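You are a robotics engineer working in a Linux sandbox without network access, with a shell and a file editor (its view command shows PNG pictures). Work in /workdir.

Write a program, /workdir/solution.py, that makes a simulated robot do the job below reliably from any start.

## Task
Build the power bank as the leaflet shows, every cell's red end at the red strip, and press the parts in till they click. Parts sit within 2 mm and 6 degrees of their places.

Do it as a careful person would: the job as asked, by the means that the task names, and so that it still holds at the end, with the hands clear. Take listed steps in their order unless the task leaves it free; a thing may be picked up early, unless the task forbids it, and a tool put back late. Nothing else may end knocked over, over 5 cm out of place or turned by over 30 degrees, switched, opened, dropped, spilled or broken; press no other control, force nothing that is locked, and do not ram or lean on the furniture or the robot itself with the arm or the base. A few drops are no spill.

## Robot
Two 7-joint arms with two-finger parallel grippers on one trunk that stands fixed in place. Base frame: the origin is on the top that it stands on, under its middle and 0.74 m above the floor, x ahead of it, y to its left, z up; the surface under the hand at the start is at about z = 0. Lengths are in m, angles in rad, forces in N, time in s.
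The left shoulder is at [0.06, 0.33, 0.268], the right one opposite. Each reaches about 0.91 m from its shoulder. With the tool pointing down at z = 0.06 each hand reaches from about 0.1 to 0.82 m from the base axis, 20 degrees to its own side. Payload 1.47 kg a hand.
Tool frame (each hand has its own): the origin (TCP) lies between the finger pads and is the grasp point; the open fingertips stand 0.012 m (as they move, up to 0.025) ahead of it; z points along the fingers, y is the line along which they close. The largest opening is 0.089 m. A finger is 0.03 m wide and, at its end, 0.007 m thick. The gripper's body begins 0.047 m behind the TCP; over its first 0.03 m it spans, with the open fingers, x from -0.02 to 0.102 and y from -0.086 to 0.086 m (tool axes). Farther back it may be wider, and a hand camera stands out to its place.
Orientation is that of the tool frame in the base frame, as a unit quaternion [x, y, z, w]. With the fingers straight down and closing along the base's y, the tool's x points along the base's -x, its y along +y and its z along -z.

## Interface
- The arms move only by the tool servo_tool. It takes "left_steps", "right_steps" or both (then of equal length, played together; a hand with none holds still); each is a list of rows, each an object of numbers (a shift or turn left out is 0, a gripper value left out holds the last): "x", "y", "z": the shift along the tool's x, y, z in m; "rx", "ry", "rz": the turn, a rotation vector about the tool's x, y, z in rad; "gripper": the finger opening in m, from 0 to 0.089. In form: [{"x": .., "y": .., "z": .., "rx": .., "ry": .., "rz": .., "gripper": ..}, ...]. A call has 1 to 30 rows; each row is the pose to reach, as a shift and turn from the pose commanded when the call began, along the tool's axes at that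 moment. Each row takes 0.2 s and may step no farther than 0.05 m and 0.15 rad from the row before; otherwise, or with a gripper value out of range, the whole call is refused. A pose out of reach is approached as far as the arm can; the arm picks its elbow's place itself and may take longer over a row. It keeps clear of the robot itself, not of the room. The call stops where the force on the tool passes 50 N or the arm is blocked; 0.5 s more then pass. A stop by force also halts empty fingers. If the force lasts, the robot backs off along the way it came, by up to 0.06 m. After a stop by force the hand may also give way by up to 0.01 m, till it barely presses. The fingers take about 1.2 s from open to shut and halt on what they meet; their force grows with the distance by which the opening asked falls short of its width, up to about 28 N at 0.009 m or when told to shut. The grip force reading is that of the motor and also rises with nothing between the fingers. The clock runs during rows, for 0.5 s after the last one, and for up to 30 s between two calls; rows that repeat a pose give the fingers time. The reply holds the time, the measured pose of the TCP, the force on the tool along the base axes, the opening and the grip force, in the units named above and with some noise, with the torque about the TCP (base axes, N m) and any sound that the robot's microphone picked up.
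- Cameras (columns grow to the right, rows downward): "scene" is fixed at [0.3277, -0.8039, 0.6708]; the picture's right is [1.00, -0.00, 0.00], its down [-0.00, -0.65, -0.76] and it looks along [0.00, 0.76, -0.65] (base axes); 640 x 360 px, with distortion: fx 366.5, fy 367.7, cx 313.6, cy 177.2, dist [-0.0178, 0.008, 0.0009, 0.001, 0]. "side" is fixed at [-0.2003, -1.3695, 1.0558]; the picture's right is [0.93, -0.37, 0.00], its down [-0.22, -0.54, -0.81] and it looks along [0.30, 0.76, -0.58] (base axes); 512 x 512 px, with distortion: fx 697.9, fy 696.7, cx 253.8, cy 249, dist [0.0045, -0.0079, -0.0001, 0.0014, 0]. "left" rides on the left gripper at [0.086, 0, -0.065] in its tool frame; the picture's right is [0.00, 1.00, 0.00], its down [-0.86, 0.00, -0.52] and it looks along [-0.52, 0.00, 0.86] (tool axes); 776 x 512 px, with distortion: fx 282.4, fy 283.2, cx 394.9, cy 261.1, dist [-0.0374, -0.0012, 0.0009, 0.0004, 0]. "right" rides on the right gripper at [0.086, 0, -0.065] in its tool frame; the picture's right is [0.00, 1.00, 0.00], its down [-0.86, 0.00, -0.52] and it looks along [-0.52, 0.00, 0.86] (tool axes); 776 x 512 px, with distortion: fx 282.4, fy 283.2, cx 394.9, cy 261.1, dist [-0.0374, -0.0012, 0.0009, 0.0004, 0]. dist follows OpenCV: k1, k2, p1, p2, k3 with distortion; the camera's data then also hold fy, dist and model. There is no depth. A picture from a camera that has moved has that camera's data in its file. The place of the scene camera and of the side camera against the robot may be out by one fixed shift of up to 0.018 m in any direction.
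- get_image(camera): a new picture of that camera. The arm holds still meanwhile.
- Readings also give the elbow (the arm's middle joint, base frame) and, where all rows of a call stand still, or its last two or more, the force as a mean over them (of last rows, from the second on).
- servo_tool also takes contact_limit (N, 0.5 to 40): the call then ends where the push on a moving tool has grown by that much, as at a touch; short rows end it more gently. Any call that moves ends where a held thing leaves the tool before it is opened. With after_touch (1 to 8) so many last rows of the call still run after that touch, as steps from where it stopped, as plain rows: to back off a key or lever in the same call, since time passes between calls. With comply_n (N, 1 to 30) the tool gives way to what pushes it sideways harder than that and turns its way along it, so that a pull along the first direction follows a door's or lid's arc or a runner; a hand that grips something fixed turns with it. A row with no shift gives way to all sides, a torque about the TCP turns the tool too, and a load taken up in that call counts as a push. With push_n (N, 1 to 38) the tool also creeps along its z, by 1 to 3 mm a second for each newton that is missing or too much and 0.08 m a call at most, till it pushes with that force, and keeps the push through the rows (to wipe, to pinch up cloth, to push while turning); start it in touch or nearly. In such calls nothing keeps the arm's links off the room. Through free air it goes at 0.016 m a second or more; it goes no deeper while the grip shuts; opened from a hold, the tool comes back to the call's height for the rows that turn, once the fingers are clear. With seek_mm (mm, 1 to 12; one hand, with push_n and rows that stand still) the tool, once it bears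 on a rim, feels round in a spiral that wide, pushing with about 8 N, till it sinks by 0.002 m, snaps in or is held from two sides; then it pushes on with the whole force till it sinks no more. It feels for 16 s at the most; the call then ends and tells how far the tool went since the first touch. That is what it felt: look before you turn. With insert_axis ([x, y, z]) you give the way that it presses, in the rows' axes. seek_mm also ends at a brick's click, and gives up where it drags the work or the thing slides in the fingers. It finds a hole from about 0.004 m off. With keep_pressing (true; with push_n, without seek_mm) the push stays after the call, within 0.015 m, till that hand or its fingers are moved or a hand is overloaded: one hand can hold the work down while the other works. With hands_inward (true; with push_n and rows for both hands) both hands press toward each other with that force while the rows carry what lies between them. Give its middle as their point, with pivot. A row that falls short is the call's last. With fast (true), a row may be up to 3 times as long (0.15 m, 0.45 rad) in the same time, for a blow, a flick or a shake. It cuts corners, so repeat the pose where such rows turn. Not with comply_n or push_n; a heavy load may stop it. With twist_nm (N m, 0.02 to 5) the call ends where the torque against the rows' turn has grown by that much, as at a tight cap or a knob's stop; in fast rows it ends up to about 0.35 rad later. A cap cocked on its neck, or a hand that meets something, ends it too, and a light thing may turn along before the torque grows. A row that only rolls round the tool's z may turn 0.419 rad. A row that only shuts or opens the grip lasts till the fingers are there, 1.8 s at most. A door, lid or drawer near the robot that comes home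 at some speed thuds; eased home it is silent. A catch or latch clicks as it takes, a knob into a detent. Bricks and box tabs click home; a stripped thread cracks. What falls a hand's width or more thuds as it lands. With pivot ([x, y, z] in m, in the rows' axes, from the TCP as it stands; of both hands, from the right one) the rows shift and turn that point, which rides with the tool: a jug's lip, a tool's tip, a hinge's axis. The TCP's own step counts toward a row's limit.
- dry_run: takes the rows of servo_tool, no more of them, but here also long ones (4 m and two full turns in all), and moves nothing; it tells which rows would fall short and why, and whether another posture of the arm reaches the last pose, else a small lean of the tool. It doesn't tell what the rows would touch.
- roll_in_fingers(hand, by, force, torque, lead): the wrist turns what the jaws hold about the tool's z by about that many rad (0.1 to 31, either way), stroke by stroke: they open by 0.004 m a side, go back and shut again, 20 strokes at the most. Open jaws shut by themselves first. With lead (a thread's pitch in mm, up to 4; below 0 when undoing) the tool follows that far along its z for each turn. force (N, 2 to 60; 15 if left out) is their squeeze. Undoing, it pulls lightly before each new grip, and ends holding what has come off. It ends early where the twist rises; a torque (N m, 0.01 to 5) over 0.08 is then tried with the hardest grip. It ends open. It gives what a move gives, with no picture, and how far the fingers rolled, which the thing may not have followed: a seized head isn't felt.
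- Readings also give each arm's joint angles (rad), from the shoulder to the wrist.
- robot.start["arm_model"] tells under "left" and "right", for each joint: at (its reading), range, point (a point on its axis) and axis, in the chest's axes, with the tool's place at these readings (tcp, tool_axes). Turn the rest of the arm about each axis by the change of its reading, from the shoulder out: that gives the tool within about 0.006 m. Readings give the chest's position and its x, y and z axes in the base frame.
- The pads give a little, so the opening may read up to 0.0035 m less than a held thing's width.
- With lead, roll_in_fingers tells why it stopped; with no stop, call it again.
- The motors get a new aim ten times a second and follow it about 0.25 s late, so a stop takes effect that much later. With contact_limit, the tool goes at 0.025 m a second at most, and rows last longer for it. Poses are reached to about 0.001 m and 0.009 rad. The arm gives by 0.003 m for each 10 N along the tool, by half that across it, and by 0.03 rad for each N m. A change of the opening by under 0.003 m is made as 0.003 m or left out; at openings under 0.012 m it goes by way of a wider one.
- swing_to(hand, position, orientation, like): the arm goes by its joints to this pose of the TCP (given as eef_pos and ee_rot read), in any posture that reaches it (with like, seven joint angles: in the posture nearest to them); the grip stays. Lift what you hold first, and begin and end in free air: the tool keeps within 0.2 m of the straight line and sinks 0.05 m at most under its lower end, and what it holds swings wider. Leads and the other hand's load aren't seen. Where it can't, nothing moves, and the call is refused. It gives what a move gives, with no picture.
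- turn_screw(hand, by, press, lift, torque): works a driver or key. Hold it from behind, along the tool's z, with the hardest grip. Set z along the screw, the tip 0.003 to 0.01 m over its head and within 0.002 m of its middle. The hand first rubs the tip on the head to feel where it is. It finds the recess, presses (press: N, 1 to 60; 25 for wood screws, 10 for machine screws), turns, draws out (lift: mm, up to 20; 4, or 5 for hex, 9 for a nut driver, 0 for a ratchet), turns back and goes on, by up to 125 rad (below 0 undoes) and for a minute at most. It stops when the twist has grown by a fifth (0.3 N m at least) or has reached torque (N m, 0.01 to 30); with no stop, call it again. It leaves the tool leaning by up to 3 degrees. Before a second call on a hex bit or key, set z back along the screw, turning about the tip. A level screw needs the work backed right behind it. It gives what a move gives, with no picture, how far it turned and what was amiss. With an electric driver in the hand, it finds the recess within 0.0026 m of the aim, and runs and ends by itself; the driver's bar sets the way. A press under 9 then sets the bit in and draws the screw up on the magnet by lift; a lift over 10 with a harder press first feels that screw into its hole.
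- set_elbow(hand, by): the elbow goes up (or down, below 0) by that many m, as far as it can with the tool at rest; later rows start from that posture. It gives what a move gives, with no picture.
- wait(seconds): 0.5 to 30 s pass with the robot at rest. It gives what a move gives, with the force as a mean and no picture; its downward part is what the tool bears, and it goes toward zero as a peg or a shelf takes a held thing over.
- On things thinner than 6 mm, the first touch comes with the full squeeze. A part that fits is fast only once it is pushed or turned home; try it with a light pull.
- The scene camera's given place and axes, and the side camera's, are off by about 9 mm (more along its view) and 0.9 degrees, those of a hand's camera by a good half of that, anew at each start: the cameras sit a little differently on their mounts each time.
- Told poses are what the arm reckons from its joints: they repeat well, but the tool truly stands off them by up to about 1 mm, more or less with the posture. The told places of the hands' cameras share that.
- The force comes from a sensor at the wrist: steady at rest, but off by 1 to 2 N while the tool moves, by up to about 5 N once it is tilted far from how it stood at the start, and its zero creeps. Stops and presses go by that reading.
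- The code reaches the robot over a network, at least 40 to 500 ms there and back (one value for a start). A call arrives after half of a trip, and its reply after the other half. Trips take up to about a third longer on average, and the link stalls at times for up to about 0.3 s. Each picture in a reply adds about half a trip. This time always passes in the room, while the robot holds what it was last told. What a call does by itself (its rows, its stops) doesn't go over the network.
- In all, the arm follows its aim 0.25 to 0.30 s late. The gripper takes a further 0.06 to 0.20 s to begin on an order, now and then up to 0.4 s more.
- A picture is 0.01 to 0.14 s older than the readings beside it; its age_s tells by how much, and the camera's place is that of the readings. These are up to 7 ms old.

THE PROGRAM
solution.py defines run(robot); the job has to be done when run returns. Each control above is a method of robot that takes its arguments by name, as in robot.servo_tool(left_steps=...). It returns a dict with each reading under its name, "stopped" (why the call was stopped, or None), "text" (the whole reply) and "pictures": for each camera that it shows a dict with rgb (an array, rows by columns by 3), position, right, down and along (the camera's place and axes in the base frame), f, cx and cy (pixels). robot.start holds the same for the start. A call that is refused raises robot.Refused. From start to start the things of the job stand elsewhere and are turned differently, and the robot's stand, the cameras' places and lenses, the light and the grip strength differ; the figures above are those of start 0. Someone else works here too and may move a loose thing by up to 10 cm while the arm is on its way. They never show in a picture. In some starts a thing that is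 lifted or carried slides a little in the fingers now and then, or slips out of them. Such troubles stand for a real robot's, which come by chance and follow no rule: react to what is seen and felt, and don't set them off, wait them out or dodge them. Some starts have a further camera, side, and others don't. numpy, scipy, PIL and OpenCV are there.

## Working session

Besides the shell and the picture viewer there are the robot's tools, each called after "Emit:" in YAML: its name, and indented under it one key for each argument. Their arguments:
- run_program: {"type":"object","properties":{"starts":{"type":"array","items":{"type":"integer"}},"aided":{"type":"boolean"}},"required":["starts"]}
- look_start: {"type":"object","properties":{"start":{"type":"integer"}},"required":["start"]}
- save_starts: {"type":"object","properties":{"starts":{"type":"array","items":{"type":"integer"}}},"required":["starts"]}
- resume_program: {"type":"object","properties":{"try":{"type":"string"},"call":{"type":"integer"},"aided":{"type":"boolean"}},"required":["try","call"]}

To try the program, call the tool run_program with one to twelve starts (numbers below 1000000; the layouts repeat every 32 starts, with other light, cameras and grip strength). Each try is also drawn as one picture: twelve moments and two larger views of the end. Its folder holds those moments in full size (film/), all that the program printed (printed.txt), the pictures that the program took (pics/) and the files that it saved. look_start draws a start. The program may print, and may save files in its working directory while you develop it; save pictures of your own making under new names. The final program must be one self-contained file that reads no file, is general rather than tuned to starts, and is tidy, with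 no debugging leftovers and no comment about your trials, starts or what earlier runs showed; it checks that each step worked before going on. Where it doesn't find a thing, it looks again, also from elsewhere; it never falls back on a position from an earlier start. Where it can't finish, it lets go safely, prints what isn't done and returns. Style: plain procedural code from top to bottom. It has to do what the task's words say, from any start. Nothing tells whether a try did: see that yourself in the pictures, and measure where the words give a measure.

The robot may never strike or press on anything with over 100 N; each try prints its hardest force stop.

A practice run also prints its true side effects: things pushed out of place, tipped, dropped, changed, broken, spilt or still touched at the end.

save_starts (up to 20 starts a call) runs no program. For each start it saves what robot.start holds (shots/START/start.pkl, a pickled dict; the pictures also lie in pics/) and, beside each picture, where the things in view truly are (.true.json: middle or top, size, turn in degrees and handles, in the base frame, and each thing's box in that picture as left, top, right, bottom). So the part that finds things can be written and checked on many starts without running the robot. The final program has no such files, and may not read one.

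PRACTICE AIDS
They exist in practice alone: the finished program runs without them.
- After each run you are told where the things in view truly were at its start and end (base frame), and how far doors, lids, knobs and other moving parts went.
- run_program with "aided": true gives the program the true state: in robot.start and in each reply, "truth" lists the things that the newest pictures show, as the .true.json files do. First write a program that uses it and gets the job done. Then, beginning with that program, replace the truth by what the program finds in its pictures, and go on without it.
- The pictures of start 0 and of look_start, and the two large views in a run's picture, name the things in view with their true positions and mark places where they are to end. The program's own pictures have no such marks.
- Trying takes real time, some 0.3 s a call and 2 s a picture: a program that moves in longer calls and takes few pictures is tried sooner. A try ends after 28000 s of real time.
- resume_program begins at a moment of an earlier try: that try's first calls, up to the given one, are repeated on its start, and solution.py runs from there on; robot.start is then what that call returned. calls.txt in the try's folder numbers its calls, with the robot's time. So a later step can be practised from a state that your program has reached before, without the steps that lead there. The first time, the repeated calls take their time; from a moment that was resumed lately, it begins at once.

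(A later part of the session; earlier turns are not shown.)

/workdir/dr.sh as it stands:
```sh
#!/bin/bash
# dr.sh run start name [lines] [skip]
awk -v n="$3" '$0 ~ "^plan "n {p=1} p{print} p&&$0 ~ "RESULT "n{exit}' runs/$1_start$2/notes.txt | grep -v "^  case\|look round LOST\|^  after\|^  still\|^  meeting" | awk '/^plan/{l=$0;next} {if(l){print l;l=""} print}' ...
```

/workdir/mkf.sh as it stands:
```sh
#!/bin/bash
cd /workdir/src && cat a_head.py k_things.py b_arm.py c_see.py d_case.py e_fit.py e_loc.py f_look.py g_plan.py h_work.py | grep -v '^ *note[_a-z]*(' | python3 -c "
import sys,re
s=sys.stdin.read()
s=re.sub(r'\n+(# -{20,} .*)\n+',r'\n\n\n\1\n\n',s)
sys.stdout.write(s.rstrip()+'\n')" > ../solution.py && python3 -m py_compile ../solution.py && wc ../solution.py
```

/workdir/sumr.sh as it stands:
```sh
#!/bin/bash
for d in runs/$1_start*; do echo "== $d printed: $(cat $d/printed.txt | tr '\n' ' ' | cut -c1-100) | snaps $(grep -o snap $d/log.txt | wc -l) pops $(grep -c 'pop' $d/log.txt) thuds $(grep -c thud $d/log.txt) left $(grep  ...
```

```bash
cd /workdir && ./sumr.sh 055 | grep '^==' ; for s in 144 112 147; do echo "-- $s"; ./dr.sh 055 $s "white strip" 40; done
```

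```text
== runs/055_start112 printed:  | snaps 0 pops 0 thuds 0 left 0 LOST 1 MISSED 0 placed 1 drag 0 handover 1 reach 0 noreach 0
== runs/055_start144 printed:  | snaps 0 pops 0 thuds 0 left 0 LOST 2 MISSED 1 placed 1 drag 0 handover 1 reach 0 noreach 0
== runs/055_start145 printed:  | snaps 0 pops 0 thuds 0 left 0 LOST 2 MISSED 0 placed 0 drag 0 handover 0 reach 0 noreach 0
== runs/055_start146 printed:  | snaps 0 pops 0 thuds 0 left 0 LOST 2 MISSED 0 placed 0 drag 0 handover 0 reach 0 noreach 0
== runs/055_start147 printed:  | snaps 0 pops 0 thuds 0 left 0 LOST 2 MISSED 0 placed 1 drag 0 handover 1 reach 0 noreach 0
== runs/055_start16 printed:  | snaps 0 pops 0 thuds 0 left 0 LOST 2 MISSED 0 placed 0 drag 0 handover 0 reach 0 noreach 0
== runs/055_start48 printed:  | snaps 0 pops 0 thuds 0 left 0 LOST 3 MISSED 1 placed 0 drag 0 handover 0 reach 0 noreach 0
== runs/055_start80 printed:  | snaps 0 pops 0 thuds 0 left 0 LOST 1 MISSED 0 placed 1 drag 0 handover 1 reach 0 noreach 0
-- 144
plan 111 t176 left cost 20.7 w4 room 57.2 gap 16 p0 [446. 226. 21.] r400 tw-1.2
 close 0.035 [446.3 231.9 20.5] 97 s1.00 true [0.3 1.2 1. ] -0 tilt 0;
plan 118 t183 left cost 20.2 w4 room 63.2 gap 16 p0 [446.3 231.9 20.5] r399 tw-1.2
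 short [ 0.1 -0.1 -0.3] False
DROPPED white strip u -0.3 [445.9 232.5 91.9]
 loc s0.85 [439.6 232. 9.7] yaw -83 tilt 87 true [439., 232., 11.]), -83.0, 125) view 30
plan 146 t227 left cost 11.9 w17 room 1.2 gap 29 p0 FETCH z-0.0 [431.2 230.9 9.7] r420 tw-1.0
 short [ 0.1 0.1 -3.1] False
 MISSED op 4.1
 loc s0.90 [429.9 231. 6.8] yaw -82 tilt 90 true [431., 231., 6.]), -81.0, 90) view 35
plan 171 t269 left cost 11.8 w17 room 1.3 gap 29 p0 FETCH z0.0 [440.3 232.2 6.8] r414 tw-1.0
 short [-0.1 0.2 -2.3] True
 short [0.3 0.7 0.7] False
 handover True op 0.0167 0.0041 F [ 0.2 -1.8 -1.2] [-0.4 1.2 1. ] call 188
 set down [ 424. -108.4 36.5]
 placed [ 424.2 -107.7 16.5]
plan 205 t336 right cost 20.3 w4 room 30.2 gap 16 p0 [ 424.2 -107.7 17. ] r427 tw1.0
 close 0.035 [ 423.5 -106.9 16.5] -90 s0.98 true [0.1 0.5 1. ] 0 tilt 0;
plan 212 t341 right cost 20.2 w4 room 29.4 gap 16 p0 [ 423.5 -106.9 16.5] r426 tw1.0
 short [0.1 0.1 0.1] False
 held [-0.1 -0.2 0.3 0. -0. -0. ] s1.00 op 4.1 true [-0.3 -0.4 1.2] 0 tilt 2
 in above 0.1 [-0.5 0.2 5.2 0. ] [0. 0.5 0.1] call 224
 press white strip True proud -0.3
 push 10 0 55.8
RESULT white strip True call 234 t368
-- 112
plan 111 t190 left cost 20.7 w4 room 63.0 gap 16 p0 [444. 232.3 21. ] r396 tw-1.2
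 close 0.035 [441.9 232. 20.5] 97 s1.00 true [-0.4 -3.1 1. ] -0 tilt 0;
plan 118 t198 left cost 20.2 w4 room 63.2 gap 16 p0 [441.9 232. 20.5] r394 tw-1.2
 short [ 0.1 -0.6 0.3] False
DROPPED white strip u 0.4 [403.6 129.4 92.9]
 loc s0.81 [388.7 126.9 5.2] yaw 95 tilt 90 true [391., 127., 6.]), -85.0, 90) view 30
plan 146 t248 left cost 10.8 w17 room 34.7 gap 29 p0 FETCH z-0.0 [380.2 126.1 5.2] r428 tw-0.8
 short [-0.1 -0.1 -5.2] True
 short [ 0.4 0.5 -0.7] False
 handover True op 0.0168 0.0041 F [ 0.5 -4.1 -4.1] [-0.2 4.1 4.1] call 164
 set down [ 424. -130.9 35.2]
 placed [ 424.8 -131.6 17. ]
plan 180 t317 right cost 20.3 w4 room 34.4 gap 16 p0 [ 424.8 -131.6 17. ] r415 tw1.1
 close 0.035 [ 425.1 -129.7 16.5] -90 s0.97 true [ 0.3 -1.1 1. ] 0 tilt 0;
plan 187 t323 right cost 20.2 w4 room 34.7 gap 16 p0 [ 425.1 -129.7 16.5] r416 tw1.1
 short [-0.8 0.5 0. ] False
 held [ 0. 1. 0.4 -0. -0.1 -0.2] s0.95 op 4.1 true [-0.1 -0.1 0.9] -0 tilt 1
 in above 4.4 [0. 0.1 9.5 0. ] [ 0.1 -0.3 -0.2] call 199
 in above -0.8 [0.3 0.3 4.3 0.1] [ 0.9 -1.4 1.8] call 200
 press white strip True proud 0.0
 push 10 0 56.0
RESULT white strip True call 210 t356
-- 147
plan 142 t237 left cost 20.6 w4 room 25.3 gap 16 p0 [410. 290.3 21. ] r352 tw-1.5
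 close 0.035 [411.3 290.9 20.3] 91 s1.00 true [-0.8 0.3 1.2] -1 tilt 0;
plan 149 t244 left cost 20.2 w4 room 26.4 gap 16 p0 [411.3 290.9 20.3] r353 tw-1.4
 short [ 0.3 -0.3 -0.3] False
DROPPED white strip u -0.2 [410.4 291.3 101.7]
 loc s0.95 [393.7 291.1 5.6] yaw -90 tilt 97 true [393., 291., 6.]), -90.0, 90) view 35
plan 178 t292 left cost 13.0 w17 room 0.5 gap 29 p0 FETCH z-0.0 [385.2 291.1 5.6] r349 tw-1.3
 short [ 0. 0.1 -1.4] True
 short [-0.6 -0.9 -0.1] False
 handover True op 0.0168 0.004 F [ 0.5 -1.8 1.1] [ 0.3 0.1 -0.5] call 196
 set down [424. -31.1 35.7]
 placed [424.1 -31.8 16.8]
plan 212 t359 right cost 20.3 w4 room 30.3 gap 16 p0 [424.1 -31.8 17. ] r471 tw0.9
 close 0.035 [423.2 -29.9 16.5] -90 s1.00 true [0.1 0.8 1. ] -0 tilt 0;
plan 219 t365 right cost 20.2 w4 room 29.3 gap 16 p0 [423.2 -29.9 16.5] r471 tw0.9
 short [-0.1 0.1 0.2] False
 held [ 0.2 -0.6 0.6 0. -0.3 -0.2] s1.00 op 4.0 true [ 0.4 -0.1 0.8] -0 tilt 1
 in above 4.2 [-0. 0.8 9.6 -0.2] [ 0. 0.1 -0.7] call 231
 in above -0.8 [ 0.2 0.5 4.6 -0.2] [-0.4 -2.5 0.8] call 232
 press white strip True proud -0.2
 push 10 0 55.8
RESULT white strip True call 244 t398
```

```bash
cd /workdir && export OMP_NUM_THREADS=1 && ./mkf.sh && python3 undef.py && cp solution.py final_v10.py && rm -rf src_v10 && cp -r src src_v10 && md5sum solution.py && diff final_v9.py solution.py; grep -n "note\|truth\|open(" solution.py | head; awk 'length>120' solution.py | wc -l
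```

```text
  1955  13043 100891 ../solution.py
unused ['run']
2c4a740a722237b47e56094e0c1d38b5  solution.py
994a995,1003
> def settled(name, place):
>     """A flat part on the ground whose opposite edges seem about equally high is taken to lie level."""
>     half, up = np.array([*THINGS[name]["half size"], THINGS[name]["depth"] / 2]), place[2, :3]
>     if half.min() > 3 or abs(up[half.argmin()]) < 0.95 or box_corners(name, place)[:, 2].min() > 8 * MM:
>         return place
>     level = np.where((np.abs(up) * half < 2) & (half > 3), 0, up)
>     return turned(name, place, pose(turn=np.cross(level / np.linalg.norm(level), up)))
> 
> 
1121c1130
<     place = way_round(name, place, views, last)
---
>     place = way_round(name, settled(name, place), views, last)
1821:def lower_and_open(hand):
1843:    lower_and_open(hand)
1949:        lower_and_open(hand)
0
```

Emit:
run_program:
  starts: [161,162,163,165,166,167,168,169,170,171,172,176]

```text
start 161: the program ran to its end; ended at 2173 s after 1244 calls; force stops 0; side effects: none; picture: runs/056_start161/film.png
truly, at the start (base frame, m): red contact strip middle [0.443, 0.58, 0.013], turned -90.0 degrees; white contact strip middle [0.403, 0.58, 0.013], turned -90.0 degrees; orange port plate middle [0.166, -0.148, 0.014], turned -83.0 degrees; white torch lens middle [0.146, -0.044, 0.014], turned -83.0 degrees; purple key panel middle [0.152, -0.096, 0.014], turned -83.0 degrees; green round cell middle [0.149, 0.671, 0.009], turned 84.0 degrees; green round cell middle [0.273, 0.73, 0.013], turned -169.0 degrees; green round cell middle [0.312, 0.649, 0.015], turned -64.0 degrees; green round cell middle [0.082, 0.495, 0.009], turned 140.0 degrees; green round cell middle [0.285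, 0.563, 0.014], turned 90.0 degrees; green round cell middle [0.254, 0.53, 0.014], turned -93.0 degrees; green round cell middle [0.165, 0.511, 0.009], turned -179.0 degrees; green round cell middle [0.219, 0.394, 0.009], turned 93.0 degrees; blue socket board middle [0.132, 0.06, 0.02], turned -83.0 degrees; charge display middle [0.139, 0.005, 0.014], turned -83.0 degrees; yellow cell bar middle [0.208, -0.031, 0.016], turned -83.0 degrees
truly, at the end (base frame, m): red contact strip middle [0.355, 0.298, 0.024], turned -90.0 degrees; white contact strip middle [0.285, 0.298, 0.024], turned -90.0 degrees; orange port plate middle [0.32, 0.175, 0.025], turned -90.0 degrees; white torch lens middle [0.282, 0.194, 0.025], turned -90.0 degrees; purple key panel middle [0.358, 0.194, 0.025], turned -90.0 degrees; green round cell middle [0.32, 0.287, 0.024], turned -90.0 degrees; green round cell middle [0.32, 0.351, 0.024], turned -90.0 degrees; green round cell middle [0.32, 0.33, 0.024], turned -90.0 degrees; green round cell middle [0.32, 0.373, 0.024], turned -90.0 degrees; green round cell middle [0.32, 0.223, 0.024], turned 89.0 degrees; blue socket board middle [0.32, 0.194, 0.021], turned -90.0 degrees; charge display middle [0.32, 0.196, 0.028], turned -90.0 degrees; yellow cell bar middle [0.32, 0.299, 0.035], turned -90.0 degrees; orange power bank lid middle [0.32, 0.28, 0.042], turned -90.0 degrees; blue cell mat middle [0.345, 0.58, 0.005], turned -90.0 degrees

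start 162: the program ran to its end; ended at 1315 s after 693 calls; force stops 0; side effects: none; picture: runs/056_start162/film.png
truly, at the start (base frame, m): red contact strip middle [0.47, 0.262, 0.013], turned -98.0 degrees; white contact strip middle [0.43, 0.267, 0.013], turned -98.0 degrees; orange port plate middle [0.315, -0.484, 0.014], turned -70.0 degrees; white torch lens middle [0.273, -0.387, 0.014], turned -70.0 degrees; purple key panel middle [0.291, -0.436, 0.014], turned -70.0 degrees; green round cell middle [0.344, 0.398, 0.016], turned 20.0 degrees; green round cell middle [0.2, 0.393, 0.009], turned 42.0 degrees; green round cell middle [0.32, 0.334, 0.014], turned -98.0 degrees; green round cell middle [0.316, 0.3, 0.014], turned -98.0 degrees; green round cell middle [0.311, 0.267, 0.014], turned 82.0 degrees; green round cell middle [0.232, 0.276, 0.009], turned -177.0 degrees; green round cell middle [0.302, 0.199, 0.014], turned 82.0 degrees; green round cell middle [0.169, 0.21, 0.009], turned -85.0 degrees; blue socket board middle [0.237, -0.289, 0.02], turned -70.0 degrees; charge display middle [0.256, -0.34, 0.014], turned -70.0 degrees; yellow cell bar middle [0.33, -0.361, 0.016], turned -70.0 degrees
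truly, at the end (base frame, m): red contact strip middle [0.356, -0.001, 0.024], turned -90.0 degrees; white contact strip middle [0.285, -0.001, 0.024], turned -90.0 degrees; orange port plate middle [0.321, -0.125, 0.025], turned -90.0 degrees; white torch lens middle [0.283, -0.106, 0.025], turned -90.0 degrees; purple key panel middle [0.358, -0.106, 0.025], turned -90.0 degrees; green round cell middle [0.32, 0.009, 0.024], turned -90.0 degrees; green round cell middle [0.32, -0.077, 0.024], turned -90.0 degrees; green round cell middle [0.32, 0.073, 0.024], turned -90.0 degrees; green round cell middle [0.32, -0.012, 0.024], turned -90.0 degrees; green round cell middle [0.32, 0.03, 0.024], turned -90.0 degrees; green round cell middle [0.32, -0.034, 0.024], turned -90.0 degrees; green round cell middle [0.32, 0.052, 0.024], turned -90.0 degrees; green round cell middle [0.32, -0.055, 0.024], turned -90.0 degrees; blue socket board middle [0.32, -0.106, 0.021], turned -90.0 degrees; charge display middle [0.32, -0.104, 0.028], turned -90.0 degrees; yellow cell bar middle [0.32, -0.001, 0.035], turned -90.0 degrees

start 163: the program ran to its end; ended at 1067 s after 649 calls; force stops 0; side effects: none; picture: runs/056_start163/film.png
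truly, at the start (base frame, m): red contact strip middle [0.489, 0.3, 0.013], turned -89.0 degrees; white contact strip middle [0.449, 0.299, 0.013], turned -89.0 degrees; orange port plate middle [0.212, -0.412, 0.014], turned -109.0 degrees; white torch lens middle [0.24, -0.31, 0.014], turned -109.0 degrees; purple key panel middle [0.223, -0.359, 0.014], turned -109.0 degrees; green round cell middle [0.208, 0.441, 0.009], turned 117.0 degrees; green round cell middle [0.33, 0.381, 0.014], turned 91.0 degrees; green round cell middle [0.33, 0.347, 0.014], turned -89.0 degrees; green round cell middle [0.222, 0.307, 0.009], turned -122.0 degrees; green round cell middle [0.133, 0.222, 0.009], turned -172.0 degrees; green round cell middle [0.333, 0.245, 0.014], turned -89.0 degrees; green round cell middle [0.355, 0.191, 0.016], turned -34.0 degrees; green round cell middle [0.116, 0.013, 0.009], turned -19.0 degrees; blue socket board middle [0.274, -0.211, 0.02], turned -109.0 degrees; charge display middle [0.256, -0.263, 0.014], turned -109.0 degrees; yellow cell bar middle [0.301, -0.326, 0.016], turned -109.0 degrees
truly, at the end (base frame, m): red contact strip middle [0.355, -0.002, 0.024], turned -90.0 degrees; white contact strip middle [0.285, -0.002, 0.024], turned -90.0 degrees; orange port plate middle [0.32, -0.125, 0.025], turned -90.0 degrees; white torch lens middle [0.282, -0.106, 0.025], turned -90.0 degrees; purple key panel middle [0.358, -0.106, 0.025], turned -90.0 degrees; green round cell middle [0.32, -0.034, 0.024], turned -90.0 degrees; green round cell middle [0.32, 0.073, 0.024], turned -90.0 degrees; green round cell middle [0.32, -0.012, 0.024], turned -90.0 degrees; green round cell middle [0.32, -0.055, 0.024], turned 90.0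 degrees; green round cell middle [0.32, -0.077, 0.024], turned -90.0 degrees; green round cell middle [0.32, 0.009, 0.024], turned -90.0 degrees; green round cell middle [0.32, 0.052, 0.024], turned -90.0 degrees; green round cell middle [0.32, 0.03, 0.024], turned -90.0 degrees; blue socket board middle [0.32, -0.106, 0.021], turned -90.0 degrees; charge display middle [0.32, -0.104, 0.028], turned -90.0 degrees; yellow cell bar middle [0.32, -0.001, 0.035], turned -90.0 degrees

start 165: the program ran to its end; ended at 1326 s after 765 calls; force stops 0; side effects: none; picture: runs/056_start165/film.png
truly, at the start (base frame, m): red contact strip middle [0.433, 0.462, 0.013], turned -85.0 degrees; white contact strip middle [0.393, 0.459, 0.013], turned -85.0 degrees; orange port plate middle [0.203, -0.3, 0.014], turned -103.0 degrees; white torch lens middle [0.219, -0.196, 0.014], turned -103.0 degrees; purple key panel middle [0.208, -0.246, 0.014], turned -103.0 degrees; green round cell middle [0.289, 0.57, 0.014], turned 99.0 degrees; green round cell middle [0.268, 0.533, 0.014], turned 95.0 degrees; green round cell middle [0.087, 0.557, 0.009], turned -149.0 degrees; green round cell middle [0.001, 0.429, 0.009], turned -47.0 degrees; green round cell middle [0.296, 0.486, 0.013], turned 100.0 degrees; green round cell middle [0.349, 0.433, 0.013], turned -138.0 degrees; green round cell middle [0.283, 0.364, 0.014], turned 95.0 degrees; green round cell middle [0.154, 0.151, 0.009], turned 89.0 degrees; blue socket board middle [0.242, -0.093, 0.02], turned -103.0 degrees; charge display middle [0.23, -0.147, 0.014], turned -103.0 degrees; yellow cell bar middle [0.282, -0.204, 0.016], turned -103.0 degrees
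truly, at the end (base frame, m): red contact strip middle [0.305, 0.149, 0.024], turned -90.0 degrees; white contact strip middle [0.235, 0.148, 0.024], turned -90.0 degrees; orange port plate middle [0.27, 0.025, 0.025], turned -90.0 degrees; white torch lens middle [0.232, 0.044, 0.025], turned -90.0 degrees; purple key panel middle [0.308, 0.044, 0.025], turned -90.0 degrees; green round cell middle [0.27, 0.223, 0.024], turned -90.0 degrees; green round cell middle [0.27, 0.159, 0.024], turned -90.0 degrees; green round cell middle [0.27, 0.138, 0.024], turned -90.0 degrees; green round cell middle [0.27, 0.073, 0.024], turned -90.0 degrees; green round cell middle [0.27, 0.18, 0.024], turned -90.0 degrees; green round cell middle [0.27, 0.202, 0.024], turned -90.0 degrees; green round cell middle [0.27, 0.116, 0.024], turned -90.0 degrees; green round cell middle [0.27, 0.095, 0.024], turned -90.0 degrees; blue socket board middle [0.27, 0.044, 0.021], turned -90.0 degrees; charge display middle [0.27, 0.046, 0.028], turned -90.0 degrees; yellow cell bar middle [0.27, 0.149, 0.035], turned -90.0 degrees

start 166: the program ran to its end; ended at 1172 s after 734 calls; force stops 0; side effects: none; picture: runs/056_start166/film.png
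truly, at the start (base frame, m): red contact strip middle [0.444, 0.372, 0.013], turned -87.0 degrees; white contact strip middle [0.404, 0.37, 0.013], turned -87.0 degrees; orange port plate middle [0.282, -0.336, 0.014], turned -83.0 degrees; white torch lens middle [0.262, -0.232, 0.014], turned -83.0 degrees; purple key panel middle [0.268, -0.284, 0.014], turned -83.0 degrees; green round cell middle [0.128, 0.461, 0.009], turned -13.0 degrees; green round cell middle [0.22, 0.571, 0.009], turned -55.0 degrees; green round cell middle [0.324, 0.481, 0.013], turned 121.0 degrees; green round cell middle [0.285, 0.382, 0.014], turned -87.0 degrees; green round cell middle [0.142, 0.413, 0.009], turned 154.0 degrees; green round cell middle [0.289, 0.314, 0.014], turned -87.0 degrees; green round cell middle [0.201, 0.297, 0.011], turned -94.0 degrees; green round cell middle [0.292, 0.246, 0.014], turned -87.0 degrees; blue socket board middle [0.248, -0.128, 0.02], turned -83.0 degrees; charge display middle [0.255, -0.183, 0.014], turned -83.0 degrees; yellow cell bar middle [0.324, -0.22, 0.016], turned -83.0 degrees
truly, at the end (base frame, m): red contact strip middle [0.355, 0.098, 0.024], turned -90.0 degrees; white contact strip middle [0.285, 0.098, 0.024], turned -90.0 degrees; orange port plate middle [0.32, -0.025, 0.025], turned -90.0 degrees; white torch lens middle [0.283, -0.006, 0.025], turned -90.0 degrees; purple key panel middle [0.358, -0.005, 0.025], turned -90.0 degrees; green round cell middle [0.32, 0.045, 0.024], turned -90.0 degrees; green round cell middle [0.32, 0.173, 0.024], turned -90.0 degrees; green round cell middle [0.32, 0.109, 0.024], turned -90.0 degrees; green round cell middle [0.32, 0.13, 0.024], turned -90.0 degrees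; green round cell middle [0.32, 0.023, 0.024], turned 91.0 degrees; green round cell middle [0.32, 0.088, 0.024], turned -92.0 degrees; green round cell middle [0.32, 0.066, 0.024], turned -90.0 degrees; green round cell middle [0.32, 0.152, 0.024], turned -90.0 degrees; blue socket board middle [0.32, -0.006, 0.021], turned -90.0 degrees; charge display middle [0.32, -0.004, 0.028], turned -90.0 degrees; yellow cell bar middle [0.32, 0.099, 0.035], turned -90.0 degrees

start 167: the program ran to its end; ended at 1056 s after 694 calls; force stops 0; side effects: none; picture: runs/056_start167/film.png
truly, at the start (base frame, m): red contact strip middle [0.476, 0.271, 0.013], turned -90.0 degrees; white contact strip middle [0.436, 0.271, 0.013], turned -90.0 degrees; orange port plate middle [0.281, -0.428, 0.014], turned -98.0 degrees; white torch lens middle [0.288, -0.323, 0.014], turned -98.0 degrees; purple key panel middle [0.281, -0.374, 0.014], turned -98.0 degrees; green round cell middle [0.212, 0.328, 0.009], turned 63.0 degrees; green round cell middle [0.222, 0.299, 0.011], turned -98.0 degrees; green round cell middle [0.334, 0.295, 0.016], turned -109.0 degrees; green round cell middle [0.397, 0.253, 0.013], turned -172.0 degrees; green round cell middle [0.318, 0.253, 0.014], turned 90.0 degrees; green round cell middle [0.292, 0.173, 0.015], turned -116.0 degrees; green round cell middle [0.203, 0.197, 0.009], turned 123.0 degrees; green round cell middle [0.228, 0.065, 0.009], turned -59.0 degrees; blue socket board middle [0.303, -0.219, 0.02], turned -98.0 degrees; charge display middle [0.295, -0.273, 0.014], turned -98.0 degrees; yellow cell bar middle [0.352, -0.327, 0.016], turned -98.0 degrees
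truly, at the end (base frame, m): red contact strip middle [0.355, -0.002, 0.024], turned -90.0 degrees; white contact strip middle [0.285, -0.002, 0.024], turned -90.0 degrees; orange port plate middle [0.32, -0.125, 0.025], turned -90.0 degrees; white torch lens middle [0.282, -0.106, 0.025], turned -90.0 degrees; purple key panel middle [0.357, -0.106, 0.025], turned -90.0 degrees; green round cell middle [0.32, -0.055, 0.024], turned 90.0 degrees; green round cell middle [0.32, -0.034, 0.024], turned -90.0 degrees; green round cell middle [0.32, 0.052, 0.024], turned -90.0 degrees; green round cell middle [0.32, 0.03, 0.024], turned -90.0 degrees; green round cell middle [0.32, 0.009, 0.024], turned -90.0 degrees; green round cell middle [0.32, 0.073, 0.024], turned -90.0 degrees; green round cell middle [0.32, -0.012, 0.024], turned -90.0 degrees; green round cell middle [0.32, -0.077, 0.024], turned -90.0 degrees; blue socket board middle [0.32, -0.106, 0.021], turned -90.0 degrees; charge display middle [0.32, -0.104, 0.028], turned -90.0 degrees; yellow cell bar middle [0.32, -0.001, 0.035], turned -90.0 degrees

start 168: the program ran to its end; ended at 865 s after 607 calls; force stops 0; side effects: none; picture: runs/056_start168/film.png
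truly, at the start (base frame, m): red contact strip middle [0.429, 0.077, 0.013], turned -87.0 degrees; white contact strip middle [0.389, 0.075, 0.013], turned -87.0 degrees; orange port plate middle [0.217, -0.68, 0.014], turned -78.0 degrees; white torch lens middle [0.188, -0.579, 0.014], turned -78.0 degrees; purple key panel middle [0.199, -0.629, 0.014], turned -78.0 degrees; green round cell middle [0.283, 0.17, 0.013], turned -90.0 degrees; green round cell middle [0.375, 0.262, 0.009], turned 4.0 degrees; green round cell middle [0.268, 0.119, 0.014], turned -87.0 degrees; green round cell middle [0.27, 0.085, 0.014], turned -87.0 degrees; green round cell middle [0.272, 0.051, 0.014], turned 93.0 degrees; green round cell middle [0.274, 0.017, 0.014], turned -87.0 degrees; green round cell middle [0.276, -0.017, 0.014], turned 93.0 degrees; green round cell middle [0.278, -0.051, 0.014], turned -87.0 degrees; blue socket board middle [0.166, -0.476, 0.02], turned -78.0 degrees; charge display middle [0.177, -0.53, 0.014], turned -78.0 degrees; yellow cell bar middle [0.249, -0.56, 0.016], turned -78.0 degrees
truly, at the end (base frame, m): red contact strip middle [0.355, -0.202, 0.024], turned -90.0 degrees; white contact strip middle [0.284, -0.202, 0.024], turned -90.0 degrees; orange port plate middle [0.319, -0.325, 0.025], turned -90.0 degrees; white torch lens middle [0.282, -0.306, 0.025], turned -90.0 degrees; purple key panel middle [0.357, -0.306, 0.025], turned -90.0 degrees; green round cell middle [0.32, -0.255, 0.024], turned -90.0 degrees; green round cell middle [0.32, -0.277, 0.024], turned -90.0 degrees; green round cell middle [0.32, -0.234, 0.024], turned -90.0 degrees; green round cell middle [0.32, -0.212, 0.024], turned -90.0 degrees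; green round cell middle [0.32, -0.191, 0.024], turned -90.0 degrees; green round cell middle [0.32, -0.17, 0.024], turned -90.0 degrees; green round cell middle [0.32, -0.148, 0.024], turned -90.0 degrees; green round cell middle [0.32, -0.127, 0.024], turned -90.0 degrees; blue socket board middle [0.32, -0.306, 0.021], turned -90.0 degrees; charge display middle [0.32, -0.304, 0.028], turned -90.0 degrees; yellow cell bar middle [0.32, -0.201, 0.035], turned -90.0 degrees

start 169: the program ran to its end; ended at 1226 s after 715 calls; force stops 0; side effects: none; picture: runs/056_start169/film.png
truly, at the start (base frame, m): red contact strip middle [0.311, 0.076, 0.013], turned -89.0 degrees; white contact strip middle [0.271, 0.075, 0.013], turned -89.0 degrees; orange port plate middle [0.251, -0.634, 0.014], turned -101.0 degrees; white torch lens middle [0.264, -0.529, 0.014], turned -101.0 degrees; purple key panel middle [0.254, -0.58, 0.014], turned -101.0 degrees; green round cell middle [0.206, 0.24, 0.011], turned -165.0 degrees; green round cell middle [0.114, 0.185, 0.014], turned -119.0 degrees; green round cell middle [0.152, 0.123, 0.014], turned -89.0 degrees; green round cell middle [0.153, 0.089, 0.014], turned -89.0 degrees; green round cell middle [0.154, 0.055, 0.014], turned 91.0 degrees; green round cell middle [0.181, 0.003, 0.014], turned -97.0 degrees; green round cell middle [0.101, -0.056, 0.013], turned 132.0 degrees; green round cell middle [0.211, -0.104, 0.009], turned 113.0 degrees; blue socket board middle [0.285, -0.426, 0.02], turned -101.0 degrees; charge display middle [0.274, -0.48, 0.014], turned -101.0 degrees; yellow cell bar middle [0.327, -0.536, 0.016], turned -101.0 degrees
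truly, at the end (base frame, m): red contact strip middle [0.355, -0.202, 0.024], turned -90.0 degrees; white contact strip middle [0.285, -0.202, 0.024], turned -90.0 degrees; orange port plate middle [0.32, -0.325, 0.025], turned -90.0 degrees; white torch lens middle [0.282, -0.306, 0.025], turned -90.0 degrees; purple key panel middle [0.358, -0.306, 0.025], turned -90.0 degrees; green round cell middle [0.32, -0.255, 0.024], turned -90.0 degrees; green round cell middle [0.32, -0.277, 0.024], turned -90.0 degrees; green round cell middle [0.32, -0.234, 0.024], turned -90.0 degrees; green round cell middle [0.32, -0.213, 0.024], turned -90.0 degrees; green round cell middle [0.32, -0.191, 0.024], turned -90.0 degrees; green round cell middle [0.32, -0.148, 0.024], turned -90.0 degrees; green round cell middle [0.32, -0.17, 0.024], turned -90.0 degrees; green round cell middle [0.32, -0.127, 0.024], turned -90.0 degrees; blue socket board middle [0.32, -0.306, 0.021], turned -90.0 degrees; charge display middle [0.32, -0.304, 0.028], turned -90.0 degrees; yellow cell bar middle [0.32, -0.201, 0.035], turned -90.0 degrees

start 170: the program ran to its end; ended at 1039 s after 688 calls; force stops 0; side effects: none; picture: runs/056_start170/film.png
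truly, at the start (base frame, m): red contact strip middle [0.443, 0.58, 0.013], turned -90.0 degrees; white contact strip middle [0.403, 0.58, 0.013], turned -90.0 degrees; orange port plate middle [0.184, -0.158, 0.014], turned -78.0 degrees; green round cell middle [0.28, 0.763, 0.009], turned -117.0 degrees; green round cell middle [0.28, 0.802, 0.009], turned -76.0 degrees; green round cell middle [0.285, 0.631, 0.014], turned -90.0 degrees; green round cell middle [0.178, 0.665, 0.009], turned -36.0 degrees; green round cell middle [0.05, 0.475, 0.009], turned -100.0 degrees; green round cell middle [0.285, 0.529, 0.014], turned -90.0 degrees; green round cell middle [0.285, 0.495, 0.014], turned 90.0 degrees; green round cell middle [0.285, 0.461, 0.014], turned -90.0 degrees; blue socket board middle [0.134, 0.046, 0.02], turned -78.0 degrees; charge display middle [0.146, -0.008, 0.014], turned -78.0 degrees; yellow cell bar middle [0.216, -0.039, 0.016], turned -78.0 degrees; orange power bank lid middle [0.308, -0.02, 0.025], turned -78.0 degrees; blue kit mat middle [0.248, -0.033, 0.01], turned -78.0 degrees
truly, at the end (base frame, m): red contact strip middle [0.356, 0.298, 0.024], turned -90.0 degrees; white contact strip middle [0.285, 0.298, 0.024], turned -90.0 degrees; orange port plate middle [0.32, 0.174, 0.025], turned -90.0 degrees; green round cell middle [0.32, 0.244, 0.024], turned -90.0 degrees; green round cell middle [0.32, 0.266, 0.024], turned -90.0 degrees; green round cell middle [0.32, 0.287, 0.024], turned -90.0 degrees; green round cell middle [0.32, 0.308, 0.024], turned -90.0 degrees; green round cell middle [0.32, 0.223, 0.024], turned -90.0 degrees; green round cell middle [0.32, 0.33, 0.024], turned -89.0 degrees; green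 round cell middle [0.32, 0.351, 0.024], turned -90.0 degrees; green round cell middle [0.32, 0.373, 0.024], turned -90.0 degrees; blue socket board middle [0.32, 0.194, 0.021], turned -90.0 degrees; charge display middle [0.32, 0.196, 0.028], turned -90.0 degrees; yellow cell bar middle [0.32, 0.299, 0.035], turned -90.0 degrees; orange power bank lid middle [0.32, 0.28, 0.042], turned -90.0 degrees; blue cell mat middle [0.345, 0.58, 0.005], turned -90.0 degrees

start 171: the program ran to its end; ended at 1149 s after 726 calls; force stops 0; side effects: none; picture: runs/056_start171/film.png
truly, at the start (base frame, m): red contact strip middle [0.416, 0.049, 0.013], turned -84.0 degrees; white contact strip middle [0.377, 0.045, 0.013], turned -84.0 degrees; orange port plate middle [0.112, -0.648, 0.014], turned -109.0 degrees; white torch lens middle [0.139, -0.546, 0.014], turned -109.0 degrees; purple key panel middle [0.122, -0.595, 0.014], turned -109.0 degrees; green round cell middle [0.247, 0.151, 0.014], turned -84.0 degrees; green round cell middle [0.164, 0.054, 0.011], turned -89.0 degrees; green round cell middle [0.169, 0.111, 0.012], turned -88.0 degrees; green round cell middle [0.257, 0.05, 0.014], turned -84.0 degrees; green round cell middle [0.305, -0.001, 0.014], turned 125.0 degrees; green round cell middle [0.172, 0.022, 0.011], turned -49.0 degrees; green round cell middle [0.128, -0.037, 0.009], turned 169.0 degrees; green round cell middle [0.065, -0.206, 0.009], turned 175.0 degrees; blue socket board middle [0.173, -0.447, 0.02], turned -109.0 degrees; charge display middle [0.155, -0.499, 0.014], turned -109.0 degrees; yellow cell bar middle [0.2, -0.562, 0.016], turned -109.0 degrees
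truly, at the end (base frame, m): red contact strip middle [0.305, -0.252, 0.024], turned -90.0 degrees; white contact strip middle [0.235, -0.252, 0.024], turned -90.0 degrees; orange port plate middle [0.27, -0.376, 0.025], turned -90.0 degrees; white torch lens middle [0.233, -0.356, 0.025], turned -90.0 degrees; purple key panel middle [0.308, -0.356, 0.025], turned -90.0 degrees; green round cell middle [0.27, -0.22, 0.024], turned -90.0 degrees; green round cell middle [0.27, -0.242, 0.024], turned -90.0 degrees; green round cell middle [0.27, -0.263, 0.024], turned -90.0 degrees; green round cell middle [0.27, -0.199, 0.024], turned -90.0 degrees; green round cell middle [0.27, -0.177, 0.024], turned -90.0 degrees; green round cell middle [0.27, -0.284, 0.024], turned 90.0 degrees; green round cell middle [0.27, -0.306, 0.024], turned -90.0 degrees; green round cell middle [0.27, -0.327, 0.024], turned -90.0 degrees; blue socket board middle [0.27, -0.356, 0.021], turned -90.0 degrees; charge display middle [0.27, -0.354, 0.028], turned -90.0 degrees; yellow cell bar middle [0.27, -0.251, 0.035], turned -90.0 degrees

start 172: the program ran to its end; ended at 1068 s after 645 calls; force stops 0; side effects: none; picture: runs/056_start172/film.png
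truly, at the start (base frame, m): red contact strip middle [0.456, 0.264, 0.013], turned -96.0 degrees; white contact strip middle [0.416, 0.268, 0.013], turned -96.0 degrees; orange port plate middle [0.274, -0.467, 0.014], turned -90.0 degrees; white torch lens middle [0.267, -0.362, 0.014], turned -90.0 degrees; purple key panel middle [0.267, -0.414, 0.014], turned -90.0 degrees; green round cell middle [0.405, 0.477, 0.009], turned 30.0 degrees; green round cell middle [0.167, 0.424, 0.009], turned 143.0 degrees; green round cell middle [0.303, 0.33, 0.014], turned -96.0 degrees; green round cell middle [0.3, 0.296, 0.014], turned -96.0 degrees; green round cell middle [0.373, 0.219, 0.013], turned 173.0 degrees; green round cell middle [0.249, 0.258, 0.013], turned -112.0 degrees; green round cell middle [0.231, 0.118, 0.011], turned -164.0 degrees; green round cell middle [0.198, 0.19, 0.011], turned -82.0 degrees; blue socket board middle [0.267, -0.257, 0.02], turned -90.0 degrees; charge display middle [0.267, -0.312, 0.014], turned -90.0 degrees; yellow cell bar middle [0.33, -0.357, 0.016], turned -90.0 degrees
truly, at the end (base frame, m): red contact strip middle [0.356, -0.002, 0.024], turned -90.0 degrees; white contact strip middle [0.285, -0.001, 0.024], turned -90.0 degrees; orange port plate middle [0.32, -0.125, 0.025], turned -90.0 degrees; white torch lens middle [0.282, -0.106, 0.025], turned -90.0 degrees; purple key panel middle [0.358, -0.106, 0.025], turned -90.0 degrees; green round cell middle [0.32, 0.009, 0.024], turned -90.0 degrees; green round cell middle [0.32, -0.077, 0.024], turned 90.0 degrees; green round cell middle [0.32, 0.073, 0.024], turned -90.0 degrees; green round cell middle [0.32, 0.03, 0.024], turned -90.0 degrees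; green round cell middle [0.32, -0.012, 0.024], turned -90.0 degrees; green round cell middle [0.32, -0.055, 0.024], turned -90.0 degrees; green round cell middle [0.32, 0.052, 0.024], turned -90.0 degrees; green round cell middle [0.32, -0.034, 0.024], turned -90.0 degrees; blue socket board middle [0.32, -0.106, 0.021], turned -90.0 degrees; charge display middle [0.32, -0.104, 0.028], turned -90.0 degrees; yellow cell bar middle [0.32, -0.001, 0.035], turned -90.0 degrees

start 176: the program ran to its end; ended at 1019 s after 663 calls; force stops 0; side effects: none; picture: runs/056_start176/film.png
truly, at the start (base frame, m): red contact strip middle [0.485, 0.237, 0.013], turned -83.0 degrees; white contact strip middle [0.445, 0.232, 0.013], turned -83.0 degrees; orange port plate middle [0.212, -0.51, 0.014], turned -95.0 degrees; white torch lens middle [0.214, -0.405, 0.014], turned -95.0 degrees; purple key panel middle [0.21, -0.457, 0.014], turned -95.0 degrees; green round cell middle [0.331, 0.425, 0.009], turned -125.0 degrees; green round cell middle [0.317, 0.302, 0.014], turned 97.0 degrees; green round cell middle [0.078, 0.162, 0.009], turned 161.0 degrees; green round cell middle [0.312, 0.254, 0.016], turned 123.0 degrees; green round cell middle [0.33, 0.2, 0.014], turned 97.0 degrees; green round cell middle [0.176, 0.109, 0.009], turned -109.0 degrees; green round cell middle [0.244, -0.01, 0.009], turned 176.0 degrees; green round cell middle [0.185, -0.003, 0.009], turned -135.0 degrees; blue socket board middle [0.223, -0.3, 0.02], turned -95.0 degrees; charge display middle [0.219, -0.355, 0.014], turned -95.0 degrees; yellow cell bar middle [0.277, -0.405, 0.016], turned -95.0 degrees
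truly, at the end (base frame, m): red contact strip middle [0.356, -0.102, 0.024], turned -90.0 degrees; white contact strip middle [0.285, -0.102, 0.024], turned -90.0 degrees; orange port plate middle [0.32, -0.226, 0.025], turned -90.0 degrees; white torch lens middle [0.283, -0.206, 0.025], turned -90.0 degrees; purple key panel middle [0.358, -0.206, 0.025], turned -90.0 degrees; green round cell middle [0.32, -0.027, 0.024], turned 90.0 degrees; green round cell middle [0.32, -0.134, 0.024], turned -90.0 degrees; green round cell middle [0.32, -0.177, 0.024], turned -90.0 degrees; green round cell middle [0.32, -0.156, 0.024], turned -90.0 degrees; green round cell middle [0.32, -0.113, 0.024], turned -90.0 degrees; green round cell middle [0.32, -0.091, 0.024], turned -90.0 degrees; green round cell middle [0.32, -0.049, 0.024], turned -90.0 degrees; green round cell middle [0.32, -0.07, 0.024], turned -90.0 degrees; blue socket board middle [0.32, -0.206, 0.021], turned -90.0 degrees; charge display middle [0.32, -0.204, 0.028], turned -91.0 degrees; yellow cell bar middle [0.32, -0.101, 0.035], turned -90.0 degrees
```

```bash
cd /workdir && for d in runs/056_start*; do echo "$d printed: [$(cat $d/printed.txt | tr '\n' ' ' | cut -c1-200)]"; done; ls runs/056_start161 runs/056_start161/film; ls runs/056_start161/pics | tail -5; head -5 runs/056_start161/calls.txt; cat pol.py
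```

```text
runs/056_start161 printed: []
runs/056_start162 printed: []
runs/056_start163 printed: []
runs/056_start165 printed: []
runs/056_start166 printed: []
runs/056_start167 printed: []
runs/056_start168 printed: []
runs/056_start169 printed: []
runs/056_start170 printed: []
runs/056_start171 printed: []
runs/056_start172 printed: []
runs/056_start176 printed: []
runs/056_start161:
calls.txt
film
film.png
pics
printed.txt
solution.py

runs/056_start161/film:
00_0s.png
01_51s.png
02_99s.png
03_215s.png
04_337s.png
05_519s.png
06_750s.png
07_936s.png
08_1163s.png
09_1512s.png
10_1860s.png
11_2173s.png
987_left.png
991_left.json
991_left.png
994_left.json
994_left.png
1 2.7 s swing_to
2 6.1 s swing_to
3 6.3 s dry_run
4 10.1 s servo_tool
5 10.3 s dry_run
from off import *
# pol.py run... : the case seen before the bar and before the cover goes in, rectified
ims=[];lab=[]
for d in sorted(sum((glob.glob('runs/%s*'%a.replace('_','_start')) for a in sys.argv[1:]),[])):
    V=pickle.load(open(d+'/views.pkl','rb'));F=pics(d)
    c=[i for i,v in enumerate(V) if v['tag'] in('cover','bar','after bar') and i<len(F) and sum(n=='cell' for n,_ in v['built'])==8 and not(v['tag']=='cover' and v['gap']<.03)]
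    if not c: continue
    world['mount']={h:[v for v in V if v['hand']==h][-1]['mount'] for h in HANDS}
    best=None
    for i in c:
        v=V[i];v['rgb']=np.zeros((512,776,3));case=v['case'][v['hand']];pts=grid(raised(case,.033),(.118,.048),.00045)
        s=sample(unhidden(v),project(v,pts)).mean()-np.linalg.norm(v['tool'][:2,3]-case[:2,3])
        if best is None or s>best[0]: best=(s,i,pts)
    _,i,pts=best;im=sample(cv2.imread(F[i]),project(V[i],pts))[::-1]
    ims.append(np.ascontiguousarray(np.clip((im/np.percentile(im,97))**.8*255,0,255).astype(np.uint8)));lab.append(d[5:])
cv2.imwrite('v/m1.png',mont(ims,3,1,lab))
```

View /workdir/runs/056_start161/film.png

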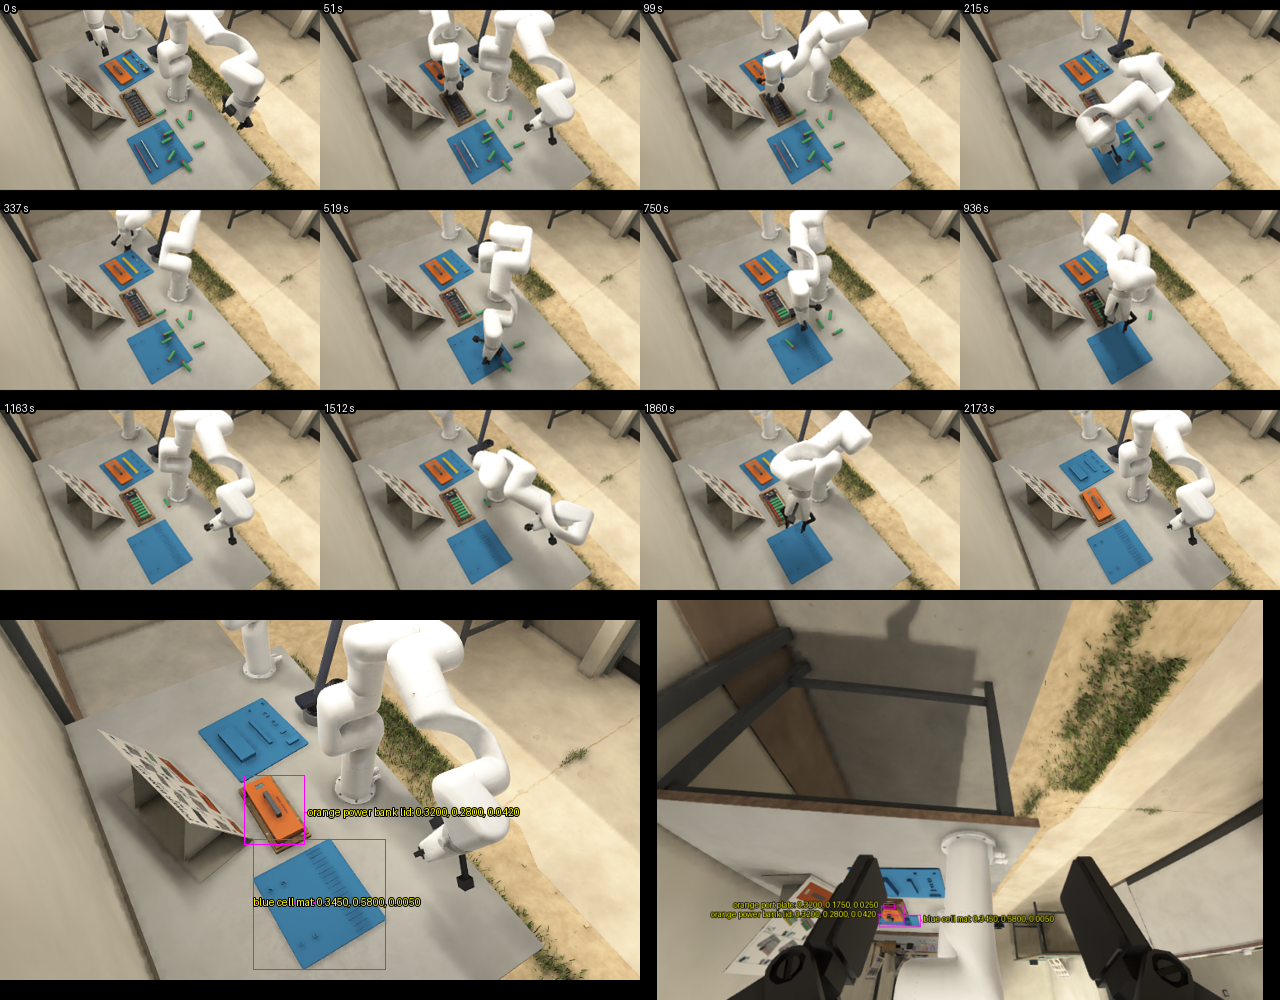

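```bash
cd /workdir && export OMP_NUM_THREADS=1 && cat mont.py; python3 - <<'E'
import cv2,glob,numpy as np
ims=[]
for d in sorted(glob.glob('runs/056_start*')):
    f=sorted(glob.glob(d+'/film/*.png'))[-1]
    im=cv2.imread(f); im=cv2.resize(im,(480,int(480*im.shape[0]/im.shape[1])),interpolation=cv2.INTER_AREA)
    cv2.putText(im,d[10:],(5,20),0,.6,(0,255,255),2); ims.append(im)
h=max(i.shape[0] for i in ims)
ims=[np.pad(i,((0,h-i.shape[0]),(0,0),(0,0))) for i in ims]
cv2.imwrite('v/m1.png',np.vstack([np.hstack(ims[k:k+3]) for k in range(0,12,3)]))
fs=sorted(glob.glob('runs/056_start161/film/*.png'))[7:11]
ims=[cv2.imread(f) for f in fs];print(ims[0].shape)
cv2.imwrite('v/m2.png',np.vstack([np.hstack(ims[:2]),np.hstack(ims[2:])]))
E
for d in runs/056_start*; do echo $d $(ls $d/pics/*.png | wc -l); done
```

```text
import sys,cv2,numpy as np
def mont(files,cols,scale=1.0,labels=None):
    ims=[cv2.imread(f) if isinstance(f,str) else f for f in files]
    h=max(i.shape[0] for i in ims); w=max(i.shape[1] for i in ims)
    out=np.zeros(((len(ims)+cols-1)//cols*h,cols*w,3),np.uint8)
    for k,i in enumerate(ims):
        i=i.copy()
        if labels: cv2.putText(i,str(labels[k]),(5,20),0,0.7,(0,255,255),2)
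        out[k//cols*h:k//cols*h+i.shape[0],k%cols*w:k%cols*w+i.shape[1]]=i
    if scale!=1: out=cv2.resize(out,None,fx=scale,fy=scale,interpolation=cv2.INTER_AREA if scale<1 else cv2.INTER_CUBIC)
    return out
(400, 640, 3)
runs/056_start161 197
runs/056_start162 102
runs/056_start163 89
runs/056_start165 105
runs/056_start166 101
runs/056_start167 90
runs/056_start168 85
runs/056_start169 96
runs/056_start170 99
runs/056_start171 98
runs/056_start172 86
runs/056_start176 93
```

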